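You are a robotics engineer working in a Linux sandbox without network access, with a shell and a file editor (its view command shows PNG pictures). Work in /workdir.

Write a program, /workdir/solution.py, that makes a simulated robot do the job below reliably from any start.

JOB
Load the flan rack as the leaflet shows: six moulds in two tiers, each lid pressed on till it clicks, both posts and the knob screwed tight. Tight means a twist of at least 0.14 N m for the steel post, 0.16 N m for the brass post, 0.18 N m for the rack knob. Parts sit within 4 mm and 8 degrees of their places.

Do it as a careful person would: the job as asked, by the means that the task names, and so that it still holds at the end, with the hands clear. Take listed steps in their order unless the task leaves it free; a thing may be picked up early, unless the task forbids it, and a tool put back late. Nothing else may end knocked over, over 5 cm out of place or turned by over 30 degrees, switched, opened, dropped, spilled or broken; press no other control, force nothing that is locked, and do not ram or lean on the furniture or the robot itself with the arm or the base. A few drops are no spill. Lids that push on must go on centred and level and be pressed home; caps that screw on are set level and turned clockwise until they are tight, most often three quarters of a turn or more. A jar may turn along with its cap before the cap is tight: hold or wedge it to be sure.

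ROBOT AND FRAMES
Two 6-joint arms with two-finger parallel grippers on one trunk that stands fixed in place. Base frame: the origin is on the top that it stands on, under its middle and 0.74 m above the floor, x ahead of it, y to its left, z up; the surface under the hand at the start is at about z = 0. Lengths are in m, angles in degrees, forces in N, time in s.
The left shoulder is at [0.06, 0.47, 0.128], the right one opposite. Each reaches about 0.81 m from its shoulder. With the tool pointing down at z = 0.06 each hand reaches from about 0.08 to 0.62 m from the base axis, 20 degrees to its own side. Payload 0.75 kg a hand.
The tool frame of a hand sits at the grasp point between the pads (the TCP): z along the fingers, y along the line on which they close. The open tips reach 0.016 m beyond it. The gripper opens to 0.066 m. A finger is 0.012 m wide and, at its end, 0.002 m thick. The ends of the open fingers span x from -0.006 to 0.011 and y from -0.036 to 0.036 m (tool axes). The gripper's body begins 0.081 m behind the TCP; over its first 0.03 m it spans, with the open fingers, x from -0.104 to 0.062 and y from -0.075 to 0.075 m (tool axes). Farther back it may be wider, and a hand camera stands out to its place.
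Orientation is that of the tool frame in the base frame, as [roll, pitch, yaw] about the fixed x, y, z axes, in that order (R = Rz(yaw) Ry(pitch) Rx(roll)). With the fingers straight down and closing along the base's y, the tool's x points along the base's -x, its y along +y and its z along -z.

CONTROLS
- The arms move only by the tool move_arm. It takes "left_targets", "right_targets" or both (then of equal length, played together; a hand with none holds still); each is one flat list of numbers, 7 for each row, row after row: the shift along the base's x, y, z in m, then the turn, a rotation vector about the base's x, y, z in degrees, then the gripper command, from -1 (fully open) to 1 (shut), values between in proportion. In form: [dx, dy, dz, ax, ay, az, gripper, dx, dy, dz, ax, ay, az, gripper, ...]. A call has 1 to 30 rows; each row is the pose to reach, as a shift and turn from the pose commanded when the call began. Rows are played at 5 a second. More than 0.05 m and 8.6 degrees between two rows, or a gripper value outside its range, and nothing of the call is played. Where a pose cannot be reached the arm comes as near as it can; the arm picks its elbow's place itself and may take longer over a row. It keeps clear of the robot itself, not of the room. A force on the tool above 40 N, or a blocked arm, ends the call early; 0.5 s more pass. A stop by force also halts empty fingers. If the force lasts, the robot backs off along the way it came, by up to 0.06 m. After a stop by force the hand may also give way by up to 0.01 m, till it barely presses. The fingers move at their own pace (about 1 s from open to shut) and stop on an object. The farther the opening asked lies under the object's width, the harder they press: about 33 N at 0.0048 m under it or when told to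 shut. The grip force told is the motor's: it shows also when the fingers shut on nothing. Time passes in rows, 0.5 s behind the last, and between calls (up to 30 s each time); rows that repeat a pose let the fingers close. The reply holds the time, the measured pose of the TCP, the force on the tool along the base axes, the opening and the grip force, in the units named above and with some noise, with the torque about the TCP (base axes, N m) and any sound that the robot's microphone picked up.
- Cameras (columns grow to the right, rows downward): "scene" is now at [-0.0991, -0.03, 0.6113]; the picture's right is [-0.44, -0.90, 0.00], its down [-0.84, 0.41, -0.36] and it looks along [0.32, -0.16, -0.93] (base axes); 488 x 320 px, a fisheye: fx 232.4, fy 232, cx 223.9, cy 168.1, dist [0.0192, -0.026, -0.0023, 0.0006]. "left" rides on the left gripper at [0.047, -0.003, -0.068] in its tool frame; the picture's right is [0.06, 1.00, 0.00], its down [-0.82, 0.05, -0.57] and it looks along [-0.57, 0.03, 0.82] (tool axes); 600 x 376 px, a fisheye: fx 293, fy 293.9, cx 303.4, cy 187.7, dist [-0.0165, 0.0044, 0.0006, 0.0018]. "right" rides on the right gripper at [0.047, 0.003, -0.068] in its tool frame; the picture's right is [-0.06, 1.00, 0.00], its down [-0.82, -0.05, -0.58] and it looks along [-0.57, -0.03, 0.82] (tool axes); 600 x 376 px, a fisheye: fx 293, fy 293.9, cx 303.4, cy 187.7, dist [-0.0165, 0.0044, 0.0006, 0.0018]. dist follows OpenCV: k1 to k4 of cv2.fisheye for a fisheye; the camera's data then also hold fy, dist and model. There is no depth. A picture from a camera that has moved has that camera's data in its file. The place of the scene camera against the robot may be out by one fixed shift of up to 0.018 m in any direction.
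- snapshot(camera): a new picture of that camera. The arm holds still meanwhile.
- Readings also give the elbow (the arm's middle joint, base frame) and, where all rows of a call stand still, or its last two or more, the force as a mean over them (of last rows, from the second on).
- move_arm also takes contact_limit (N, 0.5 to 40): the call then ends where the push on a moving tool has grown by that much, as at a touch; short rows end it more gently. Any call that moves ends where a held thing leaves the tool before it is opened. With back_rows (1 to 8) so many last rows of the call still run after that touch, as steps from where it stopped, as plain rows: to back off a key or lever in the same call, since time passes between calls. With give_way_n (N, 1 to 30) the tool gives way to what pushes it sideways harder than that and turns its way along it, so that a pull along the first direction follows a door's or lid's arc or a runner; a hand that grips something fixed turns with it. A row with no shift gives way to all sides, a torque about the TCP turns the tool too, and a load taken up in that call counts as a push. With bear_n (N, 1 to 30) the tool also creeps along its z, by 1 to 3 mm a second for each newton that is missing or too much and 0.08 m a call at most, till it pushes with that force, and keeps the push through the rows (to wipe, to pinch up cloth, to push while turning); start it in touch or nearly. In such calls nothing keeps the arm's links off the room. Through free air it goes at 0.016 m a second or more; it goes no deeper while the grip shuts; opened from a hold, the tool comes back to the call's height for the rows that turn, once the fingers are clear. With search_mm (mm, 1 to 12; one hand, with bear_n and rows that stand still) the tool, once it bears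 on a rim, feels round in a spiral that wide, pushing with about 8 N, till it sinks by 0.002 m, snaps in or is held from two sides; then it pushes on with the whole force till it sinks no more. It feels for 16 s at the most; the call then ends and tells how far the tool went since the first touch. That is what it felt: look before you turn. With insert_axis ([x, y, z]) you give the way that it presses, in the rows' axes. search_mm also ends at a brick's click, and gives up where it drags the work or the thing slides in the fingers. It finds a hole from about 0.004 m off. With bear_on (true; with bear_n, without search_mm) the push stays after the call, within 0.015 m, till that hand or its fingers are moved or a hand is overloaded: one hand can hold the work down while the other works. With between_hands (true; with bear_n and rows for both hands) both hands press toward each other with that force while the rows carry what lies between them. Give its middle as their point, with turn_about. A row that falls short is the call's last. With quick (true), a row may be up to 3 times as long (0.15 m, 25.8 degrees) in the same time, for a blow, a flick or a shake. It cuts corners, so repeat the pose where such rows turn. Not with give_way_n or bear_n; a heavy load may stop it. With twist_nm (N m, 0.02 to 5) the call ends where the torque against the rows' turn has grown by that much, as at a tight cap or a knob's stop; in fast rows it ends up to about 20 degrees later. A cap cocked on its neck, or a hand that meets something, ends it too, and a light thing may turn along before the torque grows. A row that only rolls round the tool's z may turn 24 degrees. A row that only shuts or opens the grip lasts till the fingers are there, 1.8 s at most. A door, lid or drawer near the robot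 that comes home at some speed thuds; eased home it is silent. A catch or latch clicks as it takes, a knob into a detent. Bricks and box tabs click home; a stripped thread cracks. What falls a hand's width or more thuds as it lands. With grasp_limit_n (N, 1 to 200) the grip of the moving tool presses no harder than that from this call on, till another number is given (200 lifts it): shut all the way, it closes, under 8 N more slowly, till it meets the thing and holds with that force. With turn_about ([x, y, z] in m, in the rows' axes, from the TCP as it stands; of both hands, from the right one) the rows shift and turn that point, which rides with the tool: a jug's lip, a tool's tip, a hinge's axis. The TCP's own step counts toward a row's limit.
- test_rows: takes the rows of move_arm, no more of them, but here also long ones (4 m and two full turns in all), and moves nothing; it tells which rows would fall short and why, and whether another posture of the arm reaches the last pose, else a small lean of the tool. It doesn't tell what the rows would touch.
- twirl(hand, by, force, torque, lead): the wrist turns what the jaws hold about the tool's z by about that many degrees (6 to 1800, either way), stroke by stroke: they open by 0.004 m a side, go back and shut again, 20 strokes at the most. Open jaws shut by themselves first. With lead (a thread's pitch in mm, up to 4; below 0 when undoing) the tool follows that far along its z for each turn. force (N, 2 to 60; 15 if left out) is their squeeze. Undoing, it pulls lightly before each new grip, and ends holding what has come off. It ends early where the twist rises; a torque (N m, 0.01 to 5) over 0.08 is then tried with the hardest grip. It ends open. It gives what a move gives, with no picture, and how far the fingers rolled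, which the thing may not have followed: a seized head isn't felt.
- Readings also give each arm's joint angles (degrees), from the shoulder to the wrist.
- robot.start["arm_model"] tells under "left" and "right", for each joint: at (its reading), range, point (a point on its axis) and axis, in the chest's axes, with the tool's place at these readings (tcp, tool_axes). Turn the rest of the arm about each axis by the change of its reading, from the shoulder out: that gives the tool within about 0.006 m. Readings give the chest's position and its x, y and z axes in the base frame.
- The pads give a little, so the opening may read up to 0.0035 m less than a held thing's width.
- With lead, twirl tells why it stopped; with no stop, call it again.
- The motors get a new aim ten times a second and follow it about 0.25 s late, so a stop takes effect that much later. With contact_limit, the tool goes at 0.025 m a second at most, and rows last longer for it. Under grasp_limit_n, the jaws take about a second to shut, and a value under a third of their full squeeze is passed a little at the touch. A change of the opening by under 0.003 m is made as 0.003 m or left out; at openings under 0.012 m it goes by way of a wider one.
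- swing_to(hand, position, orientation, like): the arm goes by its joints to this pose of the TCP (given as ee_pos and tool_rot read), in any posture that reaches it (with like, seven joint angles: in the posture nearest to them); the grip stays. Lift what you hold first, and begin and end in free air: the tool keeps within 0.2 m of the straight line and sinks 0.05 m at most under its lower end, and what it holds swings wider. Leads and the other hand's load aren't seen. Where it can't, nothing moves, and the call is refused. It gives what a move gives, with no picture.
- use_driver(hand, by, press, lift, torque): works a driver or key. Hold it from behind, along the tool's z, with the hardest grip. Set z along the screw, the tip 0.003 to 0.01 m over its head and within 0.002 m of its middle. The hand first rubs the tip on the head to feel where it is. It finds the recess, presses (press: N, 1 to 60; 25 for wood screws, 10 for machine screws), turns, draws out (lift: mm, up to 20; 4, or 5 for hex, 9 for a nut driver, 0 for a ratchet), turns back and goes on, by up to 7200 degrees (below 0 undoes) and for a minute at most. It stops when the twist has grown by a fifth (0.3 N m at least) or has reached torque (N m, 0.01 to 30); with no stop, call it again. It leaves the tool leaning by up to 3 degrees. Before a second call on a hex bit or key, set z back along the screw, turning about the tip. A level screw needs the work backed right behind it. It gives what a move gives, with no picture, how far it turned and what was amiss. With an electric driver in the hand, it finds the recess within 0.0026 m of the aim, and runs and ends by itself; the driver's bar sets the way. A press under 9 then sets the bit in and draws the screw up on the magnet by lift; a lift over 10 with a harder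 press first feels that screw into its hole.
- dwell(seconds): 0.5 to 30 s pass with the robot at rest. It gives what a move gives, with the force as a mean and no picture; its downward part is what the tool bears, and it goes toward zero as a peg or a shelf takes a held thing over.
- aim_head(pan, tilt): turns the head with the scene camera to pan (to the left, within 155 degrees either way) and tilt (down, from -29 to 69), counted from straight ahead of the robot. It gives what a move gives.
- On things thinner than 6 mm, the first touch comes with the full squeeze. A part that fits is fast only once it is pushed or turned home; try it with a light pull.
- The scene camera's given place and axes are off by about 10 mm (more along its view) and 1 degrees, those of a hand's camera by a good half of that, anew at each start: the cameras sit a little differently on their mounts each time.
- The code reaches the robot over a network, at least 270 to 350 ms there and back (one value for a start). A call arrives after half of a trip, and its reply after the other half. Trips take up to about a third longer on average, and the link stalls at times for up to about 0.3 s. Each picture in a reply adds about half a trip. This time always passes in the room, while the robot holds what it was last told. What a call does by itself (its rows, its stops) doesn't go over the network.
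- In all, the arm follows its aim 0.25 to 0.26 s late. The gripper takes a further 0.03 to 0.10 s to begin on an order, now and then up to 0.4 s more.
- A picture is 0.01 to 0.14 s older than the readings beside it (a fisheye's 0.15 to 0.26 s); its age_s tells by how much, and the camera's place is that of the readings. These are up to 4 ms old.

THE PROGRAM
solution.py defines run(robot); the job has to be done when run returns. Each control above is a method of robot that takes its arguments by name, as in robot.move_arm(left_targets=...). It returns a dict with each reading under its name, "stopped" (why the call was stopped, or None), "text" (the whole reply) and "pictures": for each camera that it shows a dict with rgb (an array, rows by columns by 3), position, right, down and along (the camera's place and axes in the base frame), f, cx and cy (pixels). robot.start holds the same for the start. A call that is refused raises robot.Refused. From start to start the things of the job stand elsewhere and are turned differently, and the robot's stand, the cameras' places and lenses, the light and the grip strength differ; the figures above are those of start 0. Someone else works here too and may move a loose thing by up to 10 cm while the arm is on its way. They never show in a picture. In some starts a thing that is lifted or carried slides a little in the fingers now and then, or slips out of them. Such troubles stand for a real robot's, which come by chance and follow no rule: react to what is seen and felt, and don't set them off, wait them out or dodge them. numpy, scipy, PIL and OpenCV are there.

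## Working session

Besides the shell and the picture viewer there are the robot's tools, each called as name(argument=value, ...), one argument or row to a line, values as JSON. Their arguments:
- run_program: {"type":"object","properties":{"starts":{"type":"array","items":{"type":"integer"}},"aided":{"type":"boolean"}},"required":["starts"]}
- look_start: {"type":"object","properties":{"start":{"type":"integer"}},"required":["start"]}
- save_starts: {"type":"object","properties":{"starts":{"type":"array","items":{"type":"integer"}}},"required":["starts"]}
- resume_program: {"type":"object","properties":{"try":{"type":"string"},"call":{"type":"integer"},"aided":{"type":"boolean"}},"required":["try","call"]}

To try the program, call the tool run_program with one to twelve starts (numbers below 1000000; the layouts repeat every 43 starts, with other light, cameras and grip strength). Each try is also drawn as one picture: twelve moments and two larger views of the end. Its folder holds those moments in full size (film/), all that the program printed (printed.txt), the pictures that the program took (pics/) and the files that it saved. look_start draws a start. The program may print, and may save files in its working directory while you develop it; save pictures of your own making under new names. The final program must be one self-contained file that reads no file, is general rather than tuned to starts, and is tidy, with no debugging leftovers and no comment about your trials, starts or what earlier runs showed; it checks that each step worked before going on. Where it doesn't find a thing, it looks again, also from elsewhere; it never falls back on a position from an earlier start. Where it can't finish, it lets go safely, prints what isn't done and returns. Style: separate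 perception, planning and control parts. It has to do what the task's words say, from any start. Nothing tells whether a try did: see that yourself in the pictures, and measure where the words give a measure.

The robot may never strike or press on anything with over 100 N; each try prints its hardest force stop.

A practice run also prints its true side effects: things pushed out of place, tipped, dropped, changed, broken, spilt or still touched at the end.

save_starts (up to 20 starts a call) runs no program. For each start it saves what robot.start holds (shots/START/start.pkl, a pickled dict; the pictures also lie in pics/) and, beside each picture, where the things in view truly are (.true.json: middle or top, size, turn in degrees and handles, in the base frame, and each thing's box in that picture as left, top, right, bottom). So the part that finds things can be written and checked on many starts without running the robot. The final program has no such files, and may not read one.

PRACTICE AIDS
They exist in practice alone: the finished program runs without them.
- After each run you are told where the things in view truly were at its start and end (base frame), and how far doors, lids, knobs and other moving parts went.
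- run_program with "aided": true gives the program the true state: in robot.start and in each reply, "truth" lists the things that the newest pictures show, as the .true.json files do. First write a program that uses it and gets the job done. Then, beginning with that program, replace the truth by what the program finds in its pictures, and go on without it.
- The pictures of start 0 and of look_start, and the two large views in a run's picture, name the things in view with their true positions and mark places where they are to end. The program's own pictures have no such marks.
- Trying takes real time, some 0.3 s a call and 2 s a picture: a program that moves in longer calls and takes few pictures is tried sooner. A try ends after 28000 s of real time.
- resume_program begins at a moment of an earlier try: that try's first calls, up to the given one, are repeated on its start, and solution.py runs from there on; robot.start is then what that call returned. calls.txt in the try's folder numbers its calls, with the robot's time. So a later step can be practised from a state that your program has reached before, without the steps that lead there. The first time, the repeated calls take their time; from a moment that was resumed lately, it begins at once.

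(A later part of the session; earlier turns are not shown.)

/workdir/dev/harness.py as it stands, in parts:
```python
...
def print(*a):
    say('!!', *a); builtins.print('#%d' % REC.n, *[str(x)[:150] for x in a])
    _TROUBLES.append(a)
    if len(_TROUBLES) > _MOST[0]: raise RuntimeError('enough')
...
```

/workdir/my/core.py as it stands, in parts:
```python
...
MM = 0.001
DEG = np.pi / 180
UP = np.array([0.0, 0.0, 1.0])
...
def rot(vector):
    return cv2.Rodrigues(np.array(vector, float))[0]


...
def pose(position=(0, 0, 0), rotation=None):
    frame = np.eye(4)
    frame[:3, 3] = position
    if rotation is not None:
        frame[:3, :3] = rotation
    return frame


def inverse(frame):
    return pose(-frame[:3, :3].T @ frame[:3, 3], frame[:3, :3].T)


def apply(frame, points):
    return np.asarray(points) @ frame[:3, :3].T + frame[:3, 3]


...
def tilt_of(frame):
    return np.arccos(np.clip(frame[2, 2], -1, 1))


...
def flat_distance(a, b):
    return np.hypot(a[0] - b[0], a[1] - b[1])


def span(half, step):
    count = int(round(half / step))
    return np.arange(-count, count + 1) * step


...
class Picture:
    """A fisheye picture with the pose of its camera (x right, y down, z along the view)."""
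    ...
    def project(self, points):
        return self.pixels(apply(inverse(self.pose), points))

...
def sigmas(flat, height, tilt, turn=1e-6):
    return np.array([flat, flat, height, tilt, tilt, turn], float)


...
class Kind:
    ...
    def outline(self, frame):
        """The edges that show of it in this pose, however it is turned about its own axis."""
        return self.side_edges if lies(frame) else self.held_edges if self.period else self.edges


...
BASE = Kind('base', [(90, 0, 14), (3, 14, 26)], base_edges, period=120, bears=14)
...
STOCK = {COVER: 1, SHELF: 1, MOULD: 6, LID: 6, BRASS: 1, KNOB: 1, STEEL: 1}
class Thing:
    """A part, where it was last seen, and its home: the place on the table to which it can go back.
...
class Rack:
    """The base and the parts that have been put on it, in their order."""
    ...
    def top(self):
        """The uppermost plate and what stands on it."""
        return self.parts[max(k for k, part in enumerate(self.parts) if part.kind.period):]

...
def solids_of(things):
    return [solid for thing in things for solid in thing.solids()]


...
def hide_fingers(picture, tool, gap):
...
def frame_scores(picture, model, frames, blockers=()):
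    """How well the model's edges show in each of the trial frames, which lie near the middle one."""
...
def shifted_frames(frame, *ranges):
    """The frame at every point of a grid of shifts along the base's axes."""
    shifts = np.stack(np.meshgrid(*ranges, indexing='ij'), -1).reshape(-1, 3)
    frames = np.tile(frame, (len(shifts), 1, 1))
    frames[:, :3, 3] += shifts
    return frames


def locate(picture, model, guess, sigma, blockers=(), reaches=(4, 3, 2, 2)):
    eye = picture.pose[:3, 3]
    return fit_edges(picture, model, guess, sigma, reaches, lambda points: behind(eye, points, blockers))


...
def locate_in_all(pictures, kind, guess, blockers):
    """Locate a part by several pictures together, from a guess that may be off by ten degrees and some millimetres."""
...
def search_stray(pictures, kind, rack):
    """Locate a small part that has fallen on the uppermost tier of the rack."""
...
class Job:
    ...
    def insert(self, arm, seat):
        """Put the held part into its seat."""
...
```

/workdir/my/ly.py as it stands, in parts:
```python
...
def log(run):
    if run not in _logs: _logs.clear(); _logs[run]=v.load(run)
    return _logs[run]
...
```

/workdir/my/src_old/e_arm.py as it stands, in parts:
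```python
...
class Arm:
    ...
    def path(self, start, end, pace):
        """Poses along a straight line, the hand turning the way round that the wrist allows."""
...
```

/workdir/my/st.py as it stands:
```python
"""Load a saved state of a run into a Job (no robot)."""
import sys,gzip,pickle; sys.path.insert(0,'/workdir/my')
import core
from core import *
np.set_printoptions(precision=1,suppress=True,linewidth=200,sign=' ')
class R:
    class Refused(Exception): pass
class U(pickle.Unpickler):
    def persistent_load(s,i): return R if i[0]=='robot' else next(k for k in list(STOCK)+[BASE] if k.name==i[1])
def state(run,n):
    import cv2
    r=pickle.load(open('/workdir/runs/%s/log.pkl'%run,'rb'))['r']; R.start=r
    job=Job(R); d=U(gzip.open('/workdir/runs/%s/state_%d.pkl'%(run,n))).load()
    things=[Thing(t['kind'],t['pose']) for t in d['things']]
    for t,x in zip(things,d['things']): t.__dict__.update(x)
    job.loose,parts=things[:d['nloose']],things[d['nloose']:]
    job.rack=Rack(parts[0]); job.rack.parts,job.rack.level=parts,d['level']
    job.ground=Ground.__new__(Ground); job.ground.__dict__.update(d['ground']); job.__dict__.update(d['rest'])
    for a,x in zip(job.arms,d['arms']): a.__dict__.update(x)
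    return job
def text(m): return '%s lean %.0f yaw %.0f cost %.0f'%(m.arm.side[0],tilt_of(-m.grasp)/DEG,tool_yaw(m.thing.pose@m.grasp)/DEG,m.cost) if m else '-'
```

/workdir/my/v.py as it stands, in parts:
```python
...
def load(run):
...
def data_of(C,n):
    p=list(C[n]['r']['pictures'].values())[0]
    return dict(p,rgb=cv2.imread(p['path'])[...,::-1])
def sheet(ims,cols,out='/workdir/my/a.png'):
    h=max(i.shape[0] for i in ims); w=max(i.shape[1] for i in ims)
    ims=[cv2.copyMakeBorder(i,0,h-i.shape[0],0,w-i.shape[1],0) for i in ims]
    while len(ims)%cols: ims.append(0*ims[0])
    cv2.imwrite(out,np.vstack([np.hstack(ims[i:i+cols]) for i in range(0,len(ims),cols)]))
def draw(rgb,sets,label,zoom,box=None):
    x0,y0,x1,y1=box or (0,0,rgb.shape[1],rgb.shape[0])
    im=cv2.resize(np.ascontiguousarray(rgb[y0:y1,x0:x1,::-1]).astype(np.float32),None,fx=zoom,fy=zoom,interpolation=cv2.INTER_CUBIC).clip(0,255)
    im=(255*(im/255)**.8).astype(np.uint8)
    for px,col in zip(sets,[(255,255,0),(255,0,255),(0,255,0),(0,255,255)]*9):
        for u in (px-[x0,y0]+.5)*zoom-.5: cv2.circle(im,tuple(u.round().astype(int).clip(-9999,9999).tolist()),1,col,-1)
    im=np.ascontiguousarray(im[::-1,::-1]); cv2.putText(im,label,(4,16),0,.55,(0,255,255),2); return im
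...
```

```bash
cd /workdir; for r in 27 26 28; do echo "--- $r"; grep "DROP\|STRAY\|!!\|refound\|laid down\|lying steel\| placed" runs/041_start$r/trace.txt | cut -c1-330; done
```

```text
--- 27
#81 DROP mould row 4 hand [341.3 -27.7  87.3] from base 57 []
#81 !! Trouble: test drop.
#147   laid down [('flan mould', 69)]
#162 DROP mould row 5 hand [243.2 -34.7  80.1] from base 79 []
#162 !! Trouble: test drop.
#216 STRAY mould shots [208, 210, 212, 214, 216] sup 0.65 27.80 mid [239.6 -32.2  34.6] axis [ -0.9   1.7 100. ] tilt 1 cpu 11 [(array([335., -29.,  41.]), 69, -139.0), (array([233., -31.,  35.]), 0, -132.0)]
#241   laid down [('flan mould', 69)]
#262   placed true [ 336. -121.] z 14.0 tilt 0 yaw -150.0 r 55.5 ang 1.0 dyaw -63.0 base [305. -75.] -87.0
#314 STRAY mould shots [306, 308, 310, 312, 314] sup 0.30 24.80 mid [340.  -28.   38.2] axis [-93.1   0.7 -36.6] tilt 111 cpu 22 [(array([335., -29.,  41.]), 69, -139.0), (array([ 336., -121.,   35.]), 0, -150.0)]
#355   placed true [330. -25.] z 14.0 tilt 0 yaw -122.0 r 55.9 ang 0.4 dyaw -35.0 base [305. -75.] -87.0
#420   placed true [249. -79.] z 14.0 tilt 0 yaw -109.0 r 56.1 ang 1.1 dyaw -22.0 base [305. -75.] -87.0
#440 DROP lid row 11 hand [ 316.3 -136.1  108.9] from base 61 []
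#440 !! Trouble: test drop.
#486   refound [381.5 -54.8  -3.3] axis [ 74.9 -64.2  16. ] q [51.8 35.6 62.1 -1.6 82.4 42. ] true [373. -57.] z -2.0 tilt 83 yaw -140.0 r 70.3 ang -48.2 dyaw -53.0 base [305. -75.] -87.0
#489   refound [364.4 -48.9  -8.6] axis [ 86.3 -46.6  19.3] q [ 37.9  59.1  27.   34.2 112.1 -84.4] true [330. -25.] z 14.0 tilt 0 yaw -122.0 r 55.9 ang 0.4 dyaw -35.0 base [305. -75.] -87.0
#492   refound [391.3 -53.3  -9.7] axis [ 77.6 -62.1  11.1] q [55.2 33.7 63.9 -1.5 82.4 -1. ] true [373. -57.] z -2.0 tilt 83 yaw -140.0 r 70.3 ang -48.2 dyaw -53.0 base [305. -75.] -87.0
#494 !! Trouble: the mould is not where it was seen.
#546 STRAY mould shots [538, 540, 542, 544, 546] sup 0.79 60.20 mid [377.8 -59.8  38. ] axis [ 72.6 -67.2  14.3] tilt 82 cpu 16 [(array([330., -25.,  35.]), 0, -122.0), (array([249., -79.,  35.]), 0, -109.0), (array([372., -58.,  38.]), 83, -141.0), (array([ 336., -121.,   35.]), 0, -150.0)]
#549   refound [376.1 -59.4   9.7] axis [ 72.9 -67.   14. ] q [ 53.   37.9  57.1  16.   69.1   8.5] true [372. -58.] z -2.0 tilt 83 yaw -141.0 r 69.1 ang -48.8 dyaw -54.0 base [305. -75.] -87.0
#551   refound [376.5 -59.6   9.4] axis [ 73.  -66.9  14. ] q [ 53.6  46.6  46.4  16.4  71.4   9.5] true [372. -58.] z -2.0 tilt 83 yaw -141.0 r 69.1 ang -48.8 dyaw -54.0 base [305. -75.] -87.0
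#571   laid down [('flan mould', 83), ('mould lid', 177)]
#575   refound [141.5 141.6  -6.7] axis [ 33.4 -93.3  13.1] q [ 75.   28.7  85.6  34.3  37.4 -56.1] true [ 133.  139.] z -16.0 tilt 83 yaw -170.0
#577   refound [141.5 140.7  -6.5] axis [ 33.8 -93.2  13.4] q [ 76.5  36.2  75.   30.2  41.5 -51.9] true [ 133.  139.] z -16.0 tilt 83 yaw -170.0
#592   laid down [('mould lid', 177)]
#611 DROP lid row 7 hand [ 347.  -117.2  110.6] from base 55 []
#611 !! Trouble: test drop.
#665 STRAY lid shots [657, 659, 661, 663, 665] sup 0.71 56.80 mid [ 354.2 -117.4   63.2] axis [ 18.9   5.9  98. ] tilt 11 cpu 8 [(array([ 256., -161.,   11.]), 177, -10.0), (array([ 349., -117.,   64.]), 12, -69.0)]
#667   refound [ 354.5 -117.5   46.5] axis [ 18.9   7.6  97.9] q [ 48.3  29.7  66.8   4.4  94.2  29.3] true [ 349. -117.] z 48.0 tilt 12 yaw -69.0 r 60.8 ang 13.3 dyaw 18.0 base [305. -75.] -87.0
#669   refound [ 354.6 -118.2   47.2] axis [ 19.1   7.2  97.9] q [ 48.7  31.1  71.    3.2  88.6  30.1] true [ 349. -117.] z 48.0 tilt 12 yaw -69.0 r 60.8 ang 13.3 dyaw 18.0 base [305. -75.] -87.0
#684   laid down [('mould lid', 177)]
#714   placed true [ 335. -122.] z 51.0 tilt 0 yaw -32.0 r 55.8 ang -0.4 dyaw 55.0 base [305. -75.] -87.0
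#743   placed true [330. -26.] z 51.0 tilt 0 yaw -78.0 r 55.0 ang -0.0 dyaw 9.0 base [305. -75.] -87.0
#747 !! Trouble: the lid is not where it was seen.
#820   placed true [249. -78.] z 51.0 tilt 0 yaw -38.0 r 56.1 ang 0.1 dyaw 49.0 base [305. -75.] -87.0
#837   laid down [('mould lid', 177)]
#850 DROP steel post row 6 hand [277.4 -49.2 155.3] from base 42 ['snap']
#850 !! Trouble: test drop.
#894      lying steel post pics 18 sup 0.01 mid [ 411.1  378.6   13.9] axis [99.7 -0.8  7.8] (array([264., -42.,  60.]), 0, -94.0)
#896 !! Trouble: the steel post is not where it was seen.
#938      lying steel post pics 18 sup 0.02 mid [ 660.   575.5   11.7] axis [ 18.1  97.8 -10.2] (array([264., -42.,  60.]), 0, -94.0)
#941 !! Trouble: the steel post is not where it was seen.
#982      lying steel post pics 18 sup 0.04 mid [ 292.6 -575.2   11.2] axis [ 84.6 -52.8  -7.8] (array([264., -42.,  60.]), 0, -94.0)
#992 STRAY steel post shots [984, 986, 988, 990, 992] sup 0.19 17.40 mid [325.2 -24.6  67.6] axis [-21.7 -78.1  58.6] tilt 54 cpu 39 [(array([264., -42.,  60.]), 0, -94.0)]
#992 !! Trouble: no steel post is in view.
#1034      lying steel post pics 18 sup -0.01 mid [-90.3  81.4  13.2] axis [-64.1  74.9 -16.8] (array([264., -42.,  60.]), 0, -94.0)
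--- 26
#82   laid down []
#99 DROP mould row 5 hand [342.9 -69.5  96.3] from base 33 []
#99 !! Trouble: test drop.
#153 STRAY mould shots [145, 147, 149, 151, 153] sup 0.74 50.20 mid [333.2 -59.1  38.6] axis [-0.3 26.4 96.5] tilt 15 cpu 8 [(array([331., -59.,  39.]), 13, -72.0)]
#156   refound [334.  -60.1  12.1] axis [-1.7 23.7 97.1] q [61.1 38.2 54.4  3.9 73.9 -1.6] true [331. -59.] z 11.0 tilt 13 yaw -72.0 r 43.7 ang -44.9 dyaw 150.1 base [373. -71.] 179.0
#158   refound [334.2 -59.9  11.3] axis [-1.4 22.7 97.4] q [61.9 44.7 49.5  2.3 73.9 -0.3] true [331. -59.] z 11.0 tilt 13 yaw -72.0 r 43.7 ang -44.9 dyaw 150.1 base [373. -71.] 179.0
#177   laid down []
#194   laid down []
#209 DROP mould row 6 hand [301.5 -47.7  75.7] from base 78 []
#209 !! Trouble: test drop.
#257   refound [173.8  -1.9  -5.5] axis [ 10.5  98.6  13. ] q [77.6 24.4 82.2 -1.7 73.2 -4.6] true [172.  -3.] z -15.0 tilt 83 yaw -172.0
#261   refound [176.1  -6.2  -7.3] axis [  9.   98.6  13.9] q [ 69.2   6.4 119.6  38.8  26.5 -64.3] true [172.  -3.] z -15.0 tilt 83 yaw -172.0
#263   refound [175.7  -2.   -5.6] axis [  8.3  98.4  15.7] q [ 70.8  12.4 112.7  35.1  25.2 -58. ] true [172.  -3.] z -15.0 tilt 83 yaw -172.0
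#282   laid down []
#305   laid down []
#336   placed true [421. -99.] z 14.0 tilt 0 yaw -132.0 r 55.6 ang 0.7 dyaw 90.1 base [373. -71.] 179.0
#366   placed true [374. -15.] z 14.0 tilt 0 yaw -3.0 r 56.0 ang -0.0 dyaw -182.0 base [373. -71.] 179.0
#388   laid down []
#417   placed true [324. -99.] z 14.0 tilt 0 yaw -132.0 r 56.4 ang 0.7 dyaw 90.1 base [373. -71.] 179.0
#429 DROP lid row 5 hand [ 382.1 -133.7  109.3] from base 63 []
#429 !! Trouble: test drop.
#483 STRAY lid shots [475, 477, 479, 481, 483] sup 0.72 60.80 mid [ 380.8 -134.8   28.1] axis [-10.8  -7.8  99.1] tilt 8 cpu 11 [(array([ 379., -135.,   28.]), 7, 22.0)]
#485   refound [ 381.7 -135.    13.1] axis [-9.5 -8.  99.2] q [48.5 17.  93.8 -3.7 61.4 36.7] true [ 379. -135.] z 13.0 tilt 7 yaw 22.0 r 64.3 ang -53.6 dyaw -157.0 base [373. -71.] 179.0
#487   refound [ 381.4 -134.9   13.7] axis [-9.4 -8.7 99.2] q [47.6 21.5 93.4 -2.9 57.2 -4.4] true [ 379. -135.] z 13.0 tilt 7 yaw 22.0 r 64.3 ang -53.6 dyaw -157.0 base [373. -71.] 179.0
#499   laid down []
#514 DROP lid row 11 hand [ 405.6 -110.3  106.2] from base 50 []
#514 !! Trouble: test drop.
#568 STRAY lid shots [560, 562, 564, 566, 568] sup 0.35 30.00 mid [ 374.  -139.4   40.7] axis [ 21.9  18.5  95.8] tilt 17 cpu 10 [(array([ 370., -141.,   25.]), 180, 149.0)]
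#597   placed true [422. -99.] z 51.0 tilt 0 yaw -81.0 r 56.4 ang 1.3 dyaw 141.1 base [373. -71.] 179.0
#649 STRAY lid shots [641, 643, 645, 647, 649] sup 0.33 27.80 mid [ 373.7 -141.    40.9] axis [ 21.2   1.9  97.7] tilt 12 cpu 10 [(array([422., -99.,  62.]), 0, -81.0), (array([ 370., -141.,   25.]), 180, 149.0)]
#680   placed true [374. -15.] z 51.0 tilt 0 yaw 83.0 r 56.0 ang -0.0 dyaw -96.0 base [373. -71.] 179.0
#732 STRAY lid shots [724, 726, 728, 730, 732] sup 0.25 21.00 mid [ 375. -139.   42.] axis [ 28.9  18.7  93.9] tilt 20 cpu 11 [(array([422., -99.,  62.]), 0, -81.0), (array([374., -15.,  62.]), 0, 83.0), (array([ 370., -141.,   25.]), 180, 149.0)]
#757   placed true [325. -98.] z 51.0 tilt 0 yaw -83.0 r 55.1 ang 0.4 dyaw 139.1 base [373. -71.] 179.0
#809 STRAY lid shots [801, 803, 805, 807, 809] sup 0.23 18.20 mid [ 377.4 -141.8   43.3] axis [42.7 -1.4 90.4] tilt 25 cpu 11 [(array([422., -99.,  62.]), 0, -81.0), (array([374., -15.,  62.]), 0, 83.0), (array([ 370., -141.,   25.]), 180, 149.0), (array([325., -98.,  62.]), 0, -83.0)]
#829   laid down [('mould lid', 180)]
#844 DROP steel post row 5 hand [337.1 -62.1 152.4] from base 40 ['snap']
#844 !! Trouble: test drop.
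#888      lying steel post pics 18 sup 0.04 mid [ -97.1 -105.6   13. ] axis [-70.7 -70.7  -3.9] (array([325., -58.,  60.]), 0, -139.0)
#898 STRAY lid shots [890, 892, 894, 896, 898] sup 0.24 19.60 mid [ 377.9 -141.2   43.7] axis [ 44.4   3.2  89.6] tilt 26 cpu 10 [(array([422., -99.,  62.]), 0, -81.0), (array([374., -15.,  62.]), 0, 83.0), (array([ 370., -141.,   25.]), 180, 149.0), (array([325., -98.,  62.]), 0, -83.0)]
#908 STRAY steel post shots [900, 902, 904, 906, 908] sup 0.27 22.40 mid [328.8 -59.7  39.1] axis [ 17.  -12.2  97.8] tilt 12 cpu 33 [(array([325., -58.,  60.]), 0, -139.0)]
#908 !! Trouble: no steel post is in view.
#950      lying steel post pics 18 sup 0.06 mid [ 209.6  666.5   14.2] axis [21.7 97.6 -2.6] (array([325., -58.,  60.]), 0, -139.0)
#960 STRAY lid shots [952, 954, 956, 958, 960] sup 0.22 18.40 mid [ 377.9 -142.1   44.1] axis [44.2 -1.3 89.7] tilt 26 cpu 12 [(array([422., -99.,  62.]), 0, -81.0), (array([374., -15.,  62.]), 0, 83.0), (array([ 370., -141.,   25.]), 180, 149.0), (array([325., -98.,  62.]), 0, -83.0)]
#970 STRAY steel post shots [962, 964, 966, 968, 970] sup 0.27 28.80 mid [ 380.5 -110.8   74.8] axis [-16.1  -8.2  98.4] tilt 10 cpu 43 [(array([325., -58.,  60.]), 0, -139.0)]
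#970 !! Trouble: no steel post is in view.
#1012      lying steel post pics 18 sup 0.08 mid [  86.6  623.1   13.1] axis [-28.4  95.7   5.2] (array([325., -58.,  60.]), 0, -139.0)
#1022 STRAY lid shots [1014, 1016, 1018, 1020, 1022] sup 0.35 26.40 mid [ 373.4 -143.7   38.8] axis [ 12.2 -18.5  97.5] tilt 13 cpu 15 [(array([422., -99.,  62.]), 0, -81.0), (array([374., -15.,  62.]), 0, 83.0), (array([ 370., -141.,   25.]), 180, 149.0), (array([325., -98.,  62.]), 0, -83.0)]
#1025 !! Trouble: the steel post is not where it was seen.
#1066      lying steel post pics 18 sup 0.10 mid [ 173.8 -576.5   27.1] axis [-66.2 -74.9   1.1] (array([325., -58.,  60.]), 0, -139.0)
#1076 STRAY lid shots [1068, 1070, 1072, 1074, 1076] sup 0.28 22.20 mid [ 376.6 -141.7   43.6] axis [35.1 -1.8 93.6] tilt 21 cpu 17 [(array([422., -99.,  62.]), 0, -81.0), (array([374., -15.,  62.]), 0, 83.0), (array([ 370., -141.,   25.]), 180, 149.0), (array([325., -98.,  62.]), 0, -83.0)]
--- 28
#85 DROP mould row 4 hand [334.9 -23.   92. ] from base 44 []
#85 !! Trouble: test drop.
#132 !! Trouble: the mould is not where it was seen.
#183 STRAY mould shots [175, 177, 179, 181, 183] sup 0.75 44.00 mid [314.6  -1.4  39.2] axis [-23.6  10.9  96.6] tilt 15 cpu 9 [(array([316.,  -1.,  39.]), 14, -148.0)]
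#185   refound [313.   -1.8  12.7] axis [-21.   14.6  96.7] q [ 68.   37.   57.2 -14.   86.5   1.5] true [316.  -1.] z 10.0 tilt 14 yaw -148.0 r 64.8 ang 37.9 dyaw -59.0 base [326. -65.] -89.0
#187   refound [313.7  -1.7  12.9] axis [-23.2  11.9  96.5] q [ 67.2  41.8  54.6 -13.3  86.5   0.6] true [316.  -1.] z 10.0 tilt 14 yaw -148.0 r 64.8 ang 37.9 dyaw -59.0 base [326. -65.] -89.0
#199   laid down []
#214 DROP mould row 8 hand [ 303.6 -144.7   79.3] from base 82 []
#214 !! Trouble: test drop.
#262   refound [213.9 -34.7  -3.2] axis [-98.8   9.1  12.5] q [ 70.9  22.4  84.7   1.   72.4  62.6] true [216. -35.] z -10.0 tilt 83 yaw 118.0
#265   refound [213.3 -33.9  -2.4] axis [-98.1   8.8  17.5] q [ 85.9  18.1  81.7 -30.2  81.8 -82.5] true [216. -35.] z -10.0 tilt 83 yaw 118.0
#267   refound [212.3 -34.   -2.8] axis [-97.6   8.8  19.7] q [ 83.7  23.1  90.9 -29.4  67.9 -77.9] true [216. -35.] z -10.0 tilt 83 yaw 118.0
#285   laid down []
#310   placed true [ 355. -114.] z 14.0 tilt 0 yaw 9.0 r 56.9 ang -0.4 dyaw 98.0 base [326. -65.] -89.0
#339   placed true [353. -17.] z 14.0 tilt 0 yaw -98.0 r 55.1 ang -0.4 dyaw -9.0 base [326. -65.] -89.0
#370   placed true [270. -66.] z 14.0 tilt 0 yaw -123.0 r 56.0 ang 0.0 dyaw -34.0 base [326. -65.] -89.0
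#387 DROP lid row 5 hand [ 339.3 -129.8  112. ] from base 66 []
#387 !! Trouble: test drop.
#443 DROP lid row 17 hand [ 356.1 -110.6  104.9] from base 55 []
#443 !! Trouble: test drop.
#497 STRAY lid shots [489, 491, 493, 495, 497] sup 0.73 68.00 mid [ 343.3 -108.8   65. ] axis [-16.1   5.6  98.5] tilt 10 cpu 8 [(array([ 345., -109.,   65.]), 11, -35.0), (array([ 291., -173.,   11.]), 178, 148.0)]
#499   refound [ 343.4 -109.4   48. ] axis [-17.9   6.1  98.2] q [57.2 18.7 83.8 -8.5 75.5 81. ] true [ 345. -109.] z 48.0 tilt 11 yaw -35.0 r 47.9 ang -7.6 dyaw 54.0 base [326. -65.] -89.0
#502   refound [ 342.7 -108.1   47.4] axis [-17.7   6.8  98.2] q [ 56.6  20.5  87.4 -10.1  69.4 -98.5] true [ 345. -109.] z 48.0 tilt 11 yaw -35.0 r 47.9 ang -7.6 dyaw 54.0 base [326. -65.] -89.0
#517   laid down [('mould lid', 178)]
#548   placed true [ 354. -113.] z 51.0 tilt 0 yaw -141.0 r 55.6 ang -0.7 dyaw -52.0 base [326. -65.] -89.0
#575   placed true [353. -17.] z 51.0 tilt 0 yaw -50.0 r 55.1 ang -0.4 dyaw 39.0 base [326. -65.] -89.0
#603   placed true [270. -66.] z 51.0 tilt 0 yaw -59.0 r 56.0 ang 0.0 dyaw 30.0 base [326. -65.] -89.0
#620   laid down [('mould lid', 178)]
#640 DROP steel post row 10 hand [293.7 -53.3 162.9] from base 33 ['snap']
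#640 !! Trouble: test drop.
#684      lying steel post pics 18 sup 0.02 mid [-78.7  61.7  12.4] axis [-18.   97.5 -13.1] (array([ 315.,   14.,   23.]), 90, 147.0)
#694 STRAY steel post shots [686, 688, 690, 692, 694] sup 0.35 25.00 mid [ 330.5    4.5   28. ] axis [ 55.3  74.  -38.4] tilt 113 cpu 34 [(array([ 315.,   14.,   23.]), 90, 147.0)]
#694 !! Trouble: no steel post is in view.
#736      lying steel post pics 18 sup 0.11 mid [ 241.6 -560.8    9.8] axis [-100.     1.7   -1.3] (array([ 315.,   14.,   23.]), 90, 147.0)
#746 STRAY steel post shots [738, 740, 742, 744, 746] sup 0.25 28.40 mid [330.1 -26.9  74.3] axis [ -4.8 -75.2  65.7] tilt 49 cpu 36 [(array([ 315.,   14.,   23.]), 90, 147.0)]
#746 !! Trouble: no steel post is in view.
#788      lying steel post pics 18 sup 0.18 mid [ 411.  -560.7   11.2] axis [99.5 -6.9 -7.9] (array([ 315.,   14.,   23.]), 90, 147.0)
#792 !! Trouble: the steel post is not where it was seen.
#835      lying steel post pics 18 sup 0.01 mid [ 697.6 -546.8   17.2] axis [-26.4 -95.   16.8] (array([ 315.,   14.,   23.]), 90, 147.0)
#845 STRAY steel post shots [837, 839, 841, 843, 845] sup 0.29 33.20 mid [328.5 -25.1  70. ] axis [-13.5 -78.7  60.2] tilt 53 cpu 32 [(array([ 315.,   14.,   23.]), 90, 147.0)]
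```

```bash
cd /workdir && cat my/drops.py | head -30; timeout 500 python my/drops.py 2>&1 | cut -c1-220 | tail -40
```

```text
import sys,re,glob; sys.path.insert(0,'/workdir/my')
from v import load
import numpy as np
np.set_printoptions(precision=0,suppress=True,linewidth=200)
for d in sorted(glob.glob('/workdir/runs/0*')):
    try: txt=open(d+'/trace.txt').read()
    except OSError: continue
    run=d.split('/')[-1]
    if sys.argv[1:] and run<sys.argv[1]: continue
    hits=[int(m[1]) for m in re.finditer(r'#(\d+) +> move_arm.*left the tool',txt)]+[int(m[1]) for m in re.finditer(r'#(\d+) !!.*has left the hand',txt)]
    if not hits: continue
    L,C=load(run)
    for n in hits:
        took=[m for m in re.finditer(r'#(\d+) +took (\w+) ([a-z ]+) at (\[[^\]]*\])',txt) if int(m[1])<=n]
        if not took: continue
        t=took[-1]; c=C[n]; s=t[2]; rows=np.reshape(c['kw'].get(s+'_targets',[0]*7),(-1,7))
        base=[x for k in C if k<n for x in (C[k].get('r') or {}).get('truth',[]) if x['name']=='flan rack base']
        p=np.array(c['r'][s+'_ee_pos'])
        row=re.search(r'row (\d+)',c['r']['text'])
        print(run,n,t[3],'calls after take',n-int(t[1]),'row',row and row[1],'of',len(rows),'from',t[4],'at',p*1e3,'dist to base %.0f'%(1e3*np.hypot(*(p-base[-1]['centre'])[:2])) if base else '')
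010_start0 581 brass post calls after take 99 row 3 of 3 from [ 314.7 -308.1    4.1] at [348. -69. 153.] dist to base 11
017_start1 303 steel post calls after take 21 row 6 of 1 from [ 310.6  170.8    7.2] at [222. 368. 245.] dist to base 452
017_start4 832 cover calls after take 1 row 7 of 20 from [ 414.9 -471.3    5.2] at [ 380. -360.  112.] dist to base 245
017_start6 378 steel post calls after take 103 row 1 of 1 from [ 155.    49.1    0.2] at [357. -72.  80.] dist to base 10
017_start6 501 shelf calls after take 32 row 6 of 6 from [165.8 -92.7  -1. ] at [ 309. -306.   81.] dist to base 249
017_start6 1012 lid calls after take 25 row 6 of 6 from [ 467.5 -244.7    7. ] at [ 408. -421.   50.] dist to base 364
021_start14 546 shelf calls after take 1 row 6 of 13 from [183.2 -43.5   0.7] at [295. -50. 158.] dist to base 80
021_start14 607 shelf calls after take 62 row 5 of 6 from [183.2 -43.5   0.7] at [240. -40.  58.] dist to base 137
021_start14 666 shelf calls after take 121 row 6 of 6 from [183.2 -43.5   0.7] at [238. -45.  56.] dist to base 138
022_start4 437 steel post calls after take 135 row 5 of 1 from [221.  -20.9   2.7] at [ 212. -379.  240.] dist to base 281
029_start46 269 steel post calls after take 1 row 10 of 13 from [ 314.3  168.7    5.9] at [218. -17.  88.] dist to base 168
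029_start55 408 shelf calls after take 1 row 12 of 19 from [ 401.6  231.2    6.7] at [292. -21. 154.] dist to base 104
034_start46 564 steel post calls after take 1 row 6 of 12 from [208.6 -25.4   3.1] at [322. -51. 160.] dist to base 59
036_start90 347 steel post calls after take 23 row 6 of 11 from [ 225.3   74.5   34.7] at [ 102. -222.   72.] dist to base 242
040_start31 80 mould calls after take 1 row 8 of 13 from [ 259.2   81.7    4.9] at [301. -67.  93.] dist to base 21
```

```bash
cd /workdir && cat my/v.py; python - <<'EOF'
import sys; sys.path.insert(0,'my')
import v,cv2,numpy as np
ims=[]
for run,ns in (('041_start27',(984,986,988)),('041_start26',(900,902,906)),('041_start28',(686,688,692)),('041_start27',(306,308,312))):
    L,C=v.load(run)
    for n in ns:
        im=v.data_of(C,n)['rgb'][20:320,130:480,::-1]; im=cv2.resize(im,None,fx=1.3,fy=1.3,interpolation=cv2.INTER_CUBIC); ims.append(im)
v.sheet(ims,3)
EOF
```

```text
"""v.py RUN shots [cols zoom [x0,y0,x1,y1]] : pictures (turned upright) with the fitted edges."""
import os,sys,pickle,cv2,numpy as np
sys.path.insert(0,'/workdir/my')
def load(run):
    out=[]
    with open('/workdir/runs/%s/log.pkl'%run,'rb') as f:
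        while True:
            try: x=pickle.load(f)
            except Exception: break
            out.append(x)
    os.makedirs('/workdir/runs/%s/pics' % run, exist_ok=True); files = sorted((f for f in os.listdir('/workdir/runs/%s/pics' % run) if f.endswith('.png') and not f.startswith('000')), key=lambda f: int(f.split('_')[0]))
    shots = [p for x in out if x['kind'] == 'call' for p in ((x.get('r') or {}).get('pictures') or {}).values() if 'path' not in p]
    for p, f in zip(shots[::-1], files[::-1]): p['path'] = '/workdir/runs/%s/pics/%s' % (run, f)
    return out,{l['n']:l for l in out if l['kind']=='call'}
def data_of(C,n):
    p=list(C[n]['r']['pictures'].values())[0]
    return dict(p,rgb=cv2.imread(p['path'])[...,::-1])
def sheet(ims,cols,out='/workdir/my/a.png'):
    h=max(i.shape[0] for i in ims); w=max(i.shape[1] for i in ims)
    ims=[cv2.copyMakeBorder(i,0,h-i.shape[0],0,w-i.shape[1],0) for i in ims]
    while len(ims)%cols: ims.append(0*ims[0])
    cv2.imwrite(out,np.vstack([np.hstack(ims[i:i+cols]) for i in range(0,len(ims),cols)]))
def draw(rgb,sets,label,zoom,box=None):
    x0,y0,x1,y1=box or (0,0,rgb.shape[1],rgb.shape[0])
    im=cv2.resize(np.ascontiguousarray(rgb[y0:y1,x0:x1,::-1]).astype(np.float32),None,fx=zoom,fy=zoom,interpolation=cv2.INTER_CUBIC).clip(0,255)
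    im=(255*(im/255)**.8).astype(np.uint8)
    for px,col in zip(sets,[(255,255,0),(255,0,255),(0,255,0),(0,255,255)]*9):
        for u in (px-[x0,y0]+.5)*zoom-.5: cv2.circle(im,tuple(u.round().astype(int).clip(-9999,9999).tolist()),1,col,-1)
    im=np.ascontiguousarray(im[::-1,::-1]); cv2.putText(im,label,(4,16),0,.55,(0,255,255),2); return im
if __name__=='__main__':
    a=sys.argv; ims=[]; zoom=float(a[4]) if len(a)>4 else 1.1; box=tuple(map(int,a[5].split(','))) if len(a)>5 else None; logs={}
    for item in a[2].split(','):
        run,n=(a[1]+item.split(':')[0],item.split(':')[1]) if ':' in item else (a[1],item)
        bare=n.endswith('b'); n=int(n.rstrip('b'))
        if run not in logs: logs[run]=load(run)
        L,C=logs[run]; F=[] if bare else [l for l in L if l['kind']=='fit' and l['shot']==n]
        ims.append(draw(data_of(C,n)['rgb'],[l['pixels'] for l in F],item+' '+' '.join('%.2f'%l['fit'][1] for l in F),zoom,box))
    sheet(ims,int(a[3]) if len(a)>3 else 3)
```

View /workdir/my/a.png

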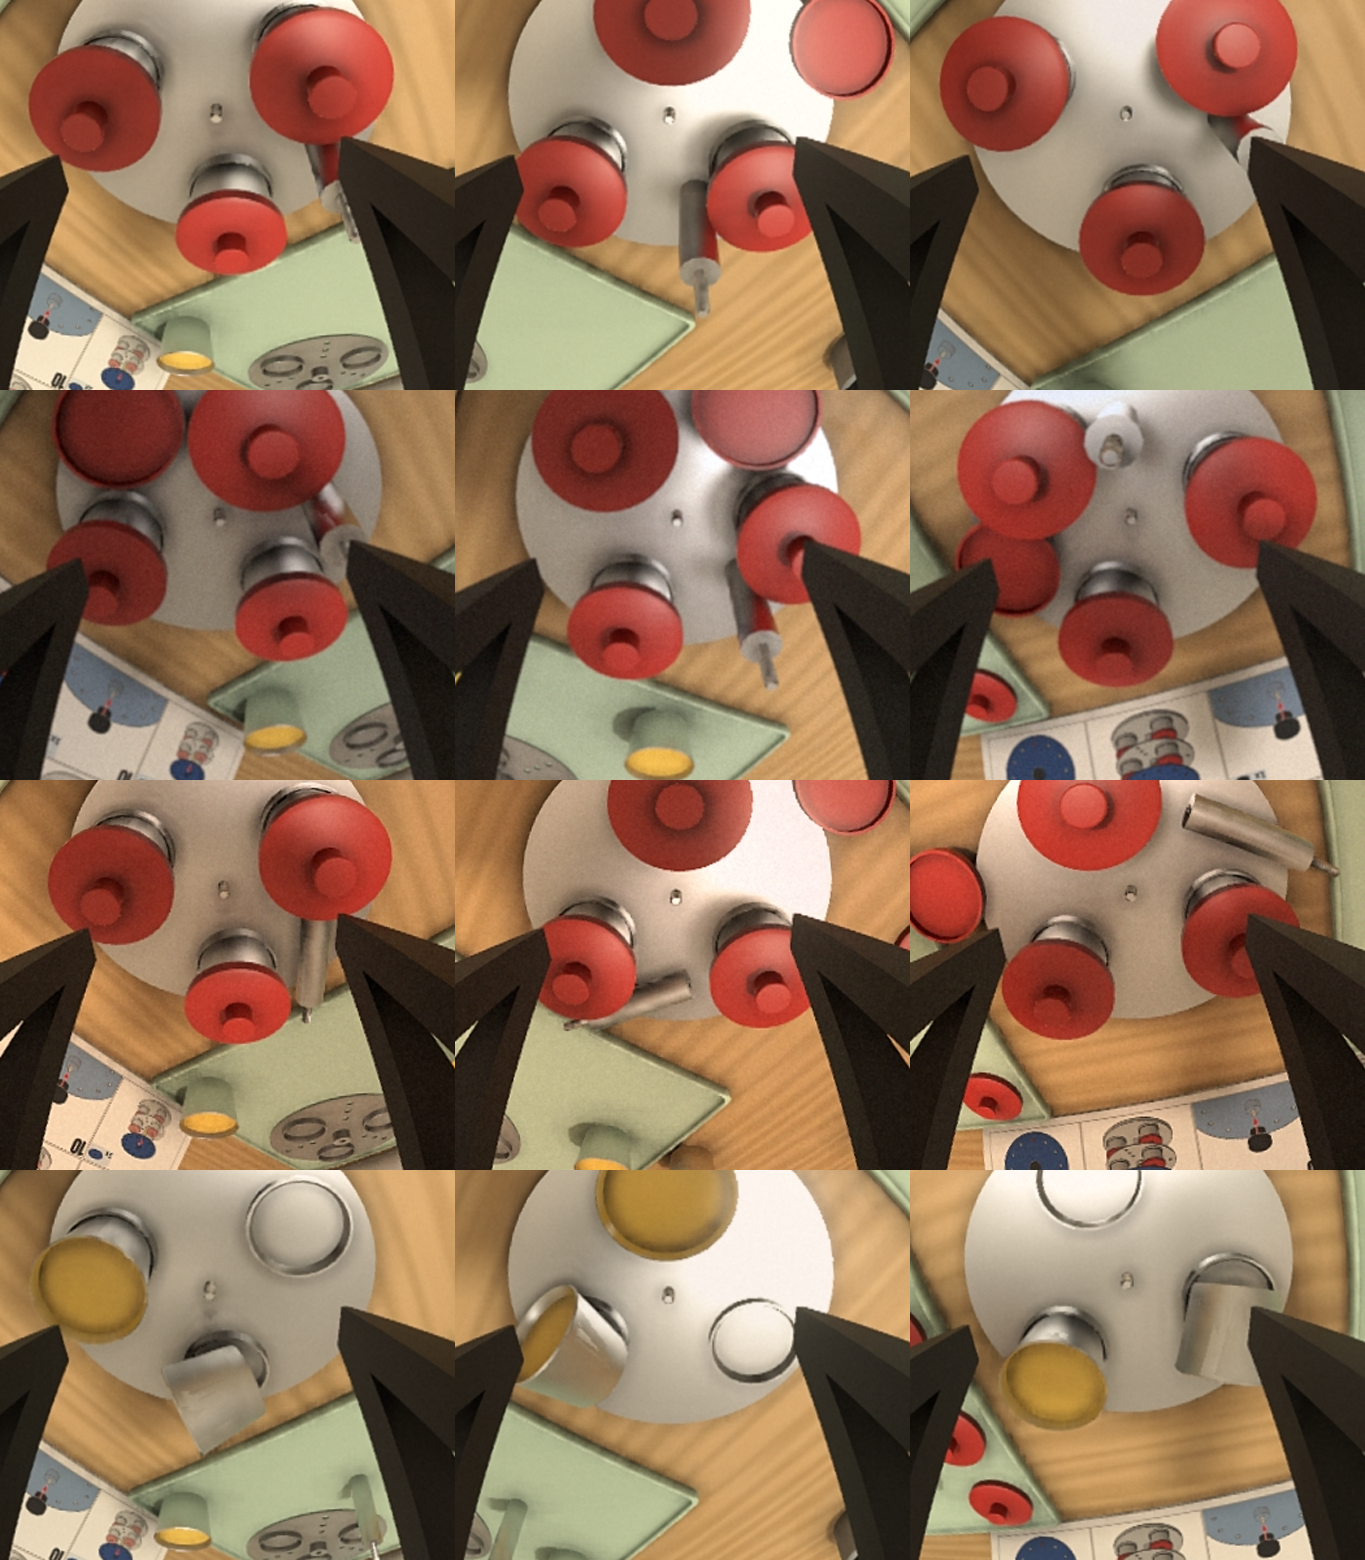

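```bash
cd /workdir && cat > my/stray.py <<'EOF'
from ly import *
import time
KINDS={k.name:k for k in list(STOCK)+[BASE]}
TRUE={'mould':'flan mould','lid':'mould lid','steel post':'steel post'}
def case(run,n):
    L,C=log(run); x=next(l for l in L if l['kind']=='stray' and l['n']==n); P=[]
    for shot,cam,tool,gap,side in x['shots']:
        p=Picture(v.data_of(C,shot),side,None,gap); p.pose=cam; hide_fingers(p,tool,gap); P.append(p)
    parts=[Thing(KINDS[k],f) for k,f in x['parts']]; rack=Rack(parts[0]); rack.parts=parts
    b=next((t for t in x['truth'] if t['name']=='flan rack base'),None)
    T=[t for t in x['truth'] if b and t['name']==TRUE.get(x['name']) and flat_distance(t['centre'],b['centre'])<.1 and all(np.linalg.norm(np.array(t['centre'])-apply(p.pose,p.kind.height/2*UP))>.012 for p in parts if p.kind.name==x['name'])]
    return P,KINDS[x['name']],rack,T
def cases(*runs):
    return [(run,l['n']) for run in runs for l in log(run)[0] if l['kind']=='stray']
def show(P,kind,frames,label,zoom=1.2):
    ims=[]
    for p in P:
        sets=[p.project(np.vstack([apply(f,e.points) for e in kind.outline(f)(apply(inverse(f),p.pose[:3,3]))])) for f in frames]
        ims.append(v.draw(p.rgb,sets,label,zoom,(130,10,480,330)))
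    return ims
def line(kind,r): return 'mid %s axis %s tilt %.0f sup %.2f n %d'%(apply(r.pose,kind.height/2*UP)/MM,r.pose[:3,2]*100,tilt_of(r.pose)/DEG,r.support,r.matches)
if __name__=='__main__':
  todo=[c for a in sys.argv[1:] for c in ([(a.split(',')[0],int(n)) for n in a.split(',')[1:]] or cases(a))]
  for run,n in todo:
        P,kind,rack,T=case(run,n); t0=time.process_time()
        r=search_stray(P,kind,rack)
        print(run,n,kind.name,line(kind,r),'%.0fs'%(time.process_time()-t0),[(np.array(t['centre'])/MM,t['tilt']) for t in T],flush=True)
EOF
cat > my/s2.py <<'EOF'
from stray import *
ims=[]
for run,n,ways in (('041_start27',992,[0]),('041_start26',908,[0]),('041_start28',694,range(0,360,15)),('041_start27',314,range(0,360,15))):
    P,kind,rack,T=case(run,n); t=T[0]; B=solids_of(rack.top()[1:])
    G=[]
    for w in ways:
        R=rot(w*DEG*UP)@rot([0,t['tilt']*DEG,0]); f=pose(np.array(t['centre'])-R[:,2]*kind.height/2,R)
        fr=shifted_frames(f,span(8*MM,MM),span(8*MM,MM),span(3*MM,1.5*MM)); s=sum(frame_scores(p,kind.outline(f),fr,B) for p in P); G.append((s.max(),fr[s.argmax()]))
    g=max(G,key=lambda g:g[0]); r=locate_in_all(P,kind,g[1],B); print(run,n,'%.0f'%g[0],line(kind,r),np.array(t['centre'])/MM)
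    print('   ',['%.2f'%locate(p,kind.outline(r.pose),r.pose,sigmas(MM,MM,DEG),B,(3,2)).support for p in P])
    ims+=show(P,kind,[r.pose],str(n),1.1)
v.sheet(ims,5)
EOF
cd my && python s2.py
```

```text
041_start27 992 274 mid [267.8 -57.3  36.5] axis [ 15.6   8.6  98.4] tilt 10 sup 0.21 n 13 [264. -42.  60.]
    ['0.28', '0.23', '0.18', '0.16', '0.19']
041_start26 908 327 mid [329.  -59.9  40.8] axis [ 16.5 -13.   97.8] tilt 12 sup 0.28 n 22 [325. -58.  60.]
    ['0.38', '0.24', '0.34', '0.15', '0.29']
041_start28 694 442 mid [ 317.6   14.8   16.3] axis [ 55.4  83.    6.5] tilt 86 sup 0.35 n 37 [ 315.   14.   23.]
    ['0.39', '0.32', '0.44', '0.39', '0.22']
041_start27 314 330 mid [341.2 -29.8  40.5] axis [ 87.1 -34.2  35.2] tilt 69 sup 0.74 n 60 [335. -29.  41.]
    ['0.80', '0.64', '0.82', '0.70', '0.73']
```

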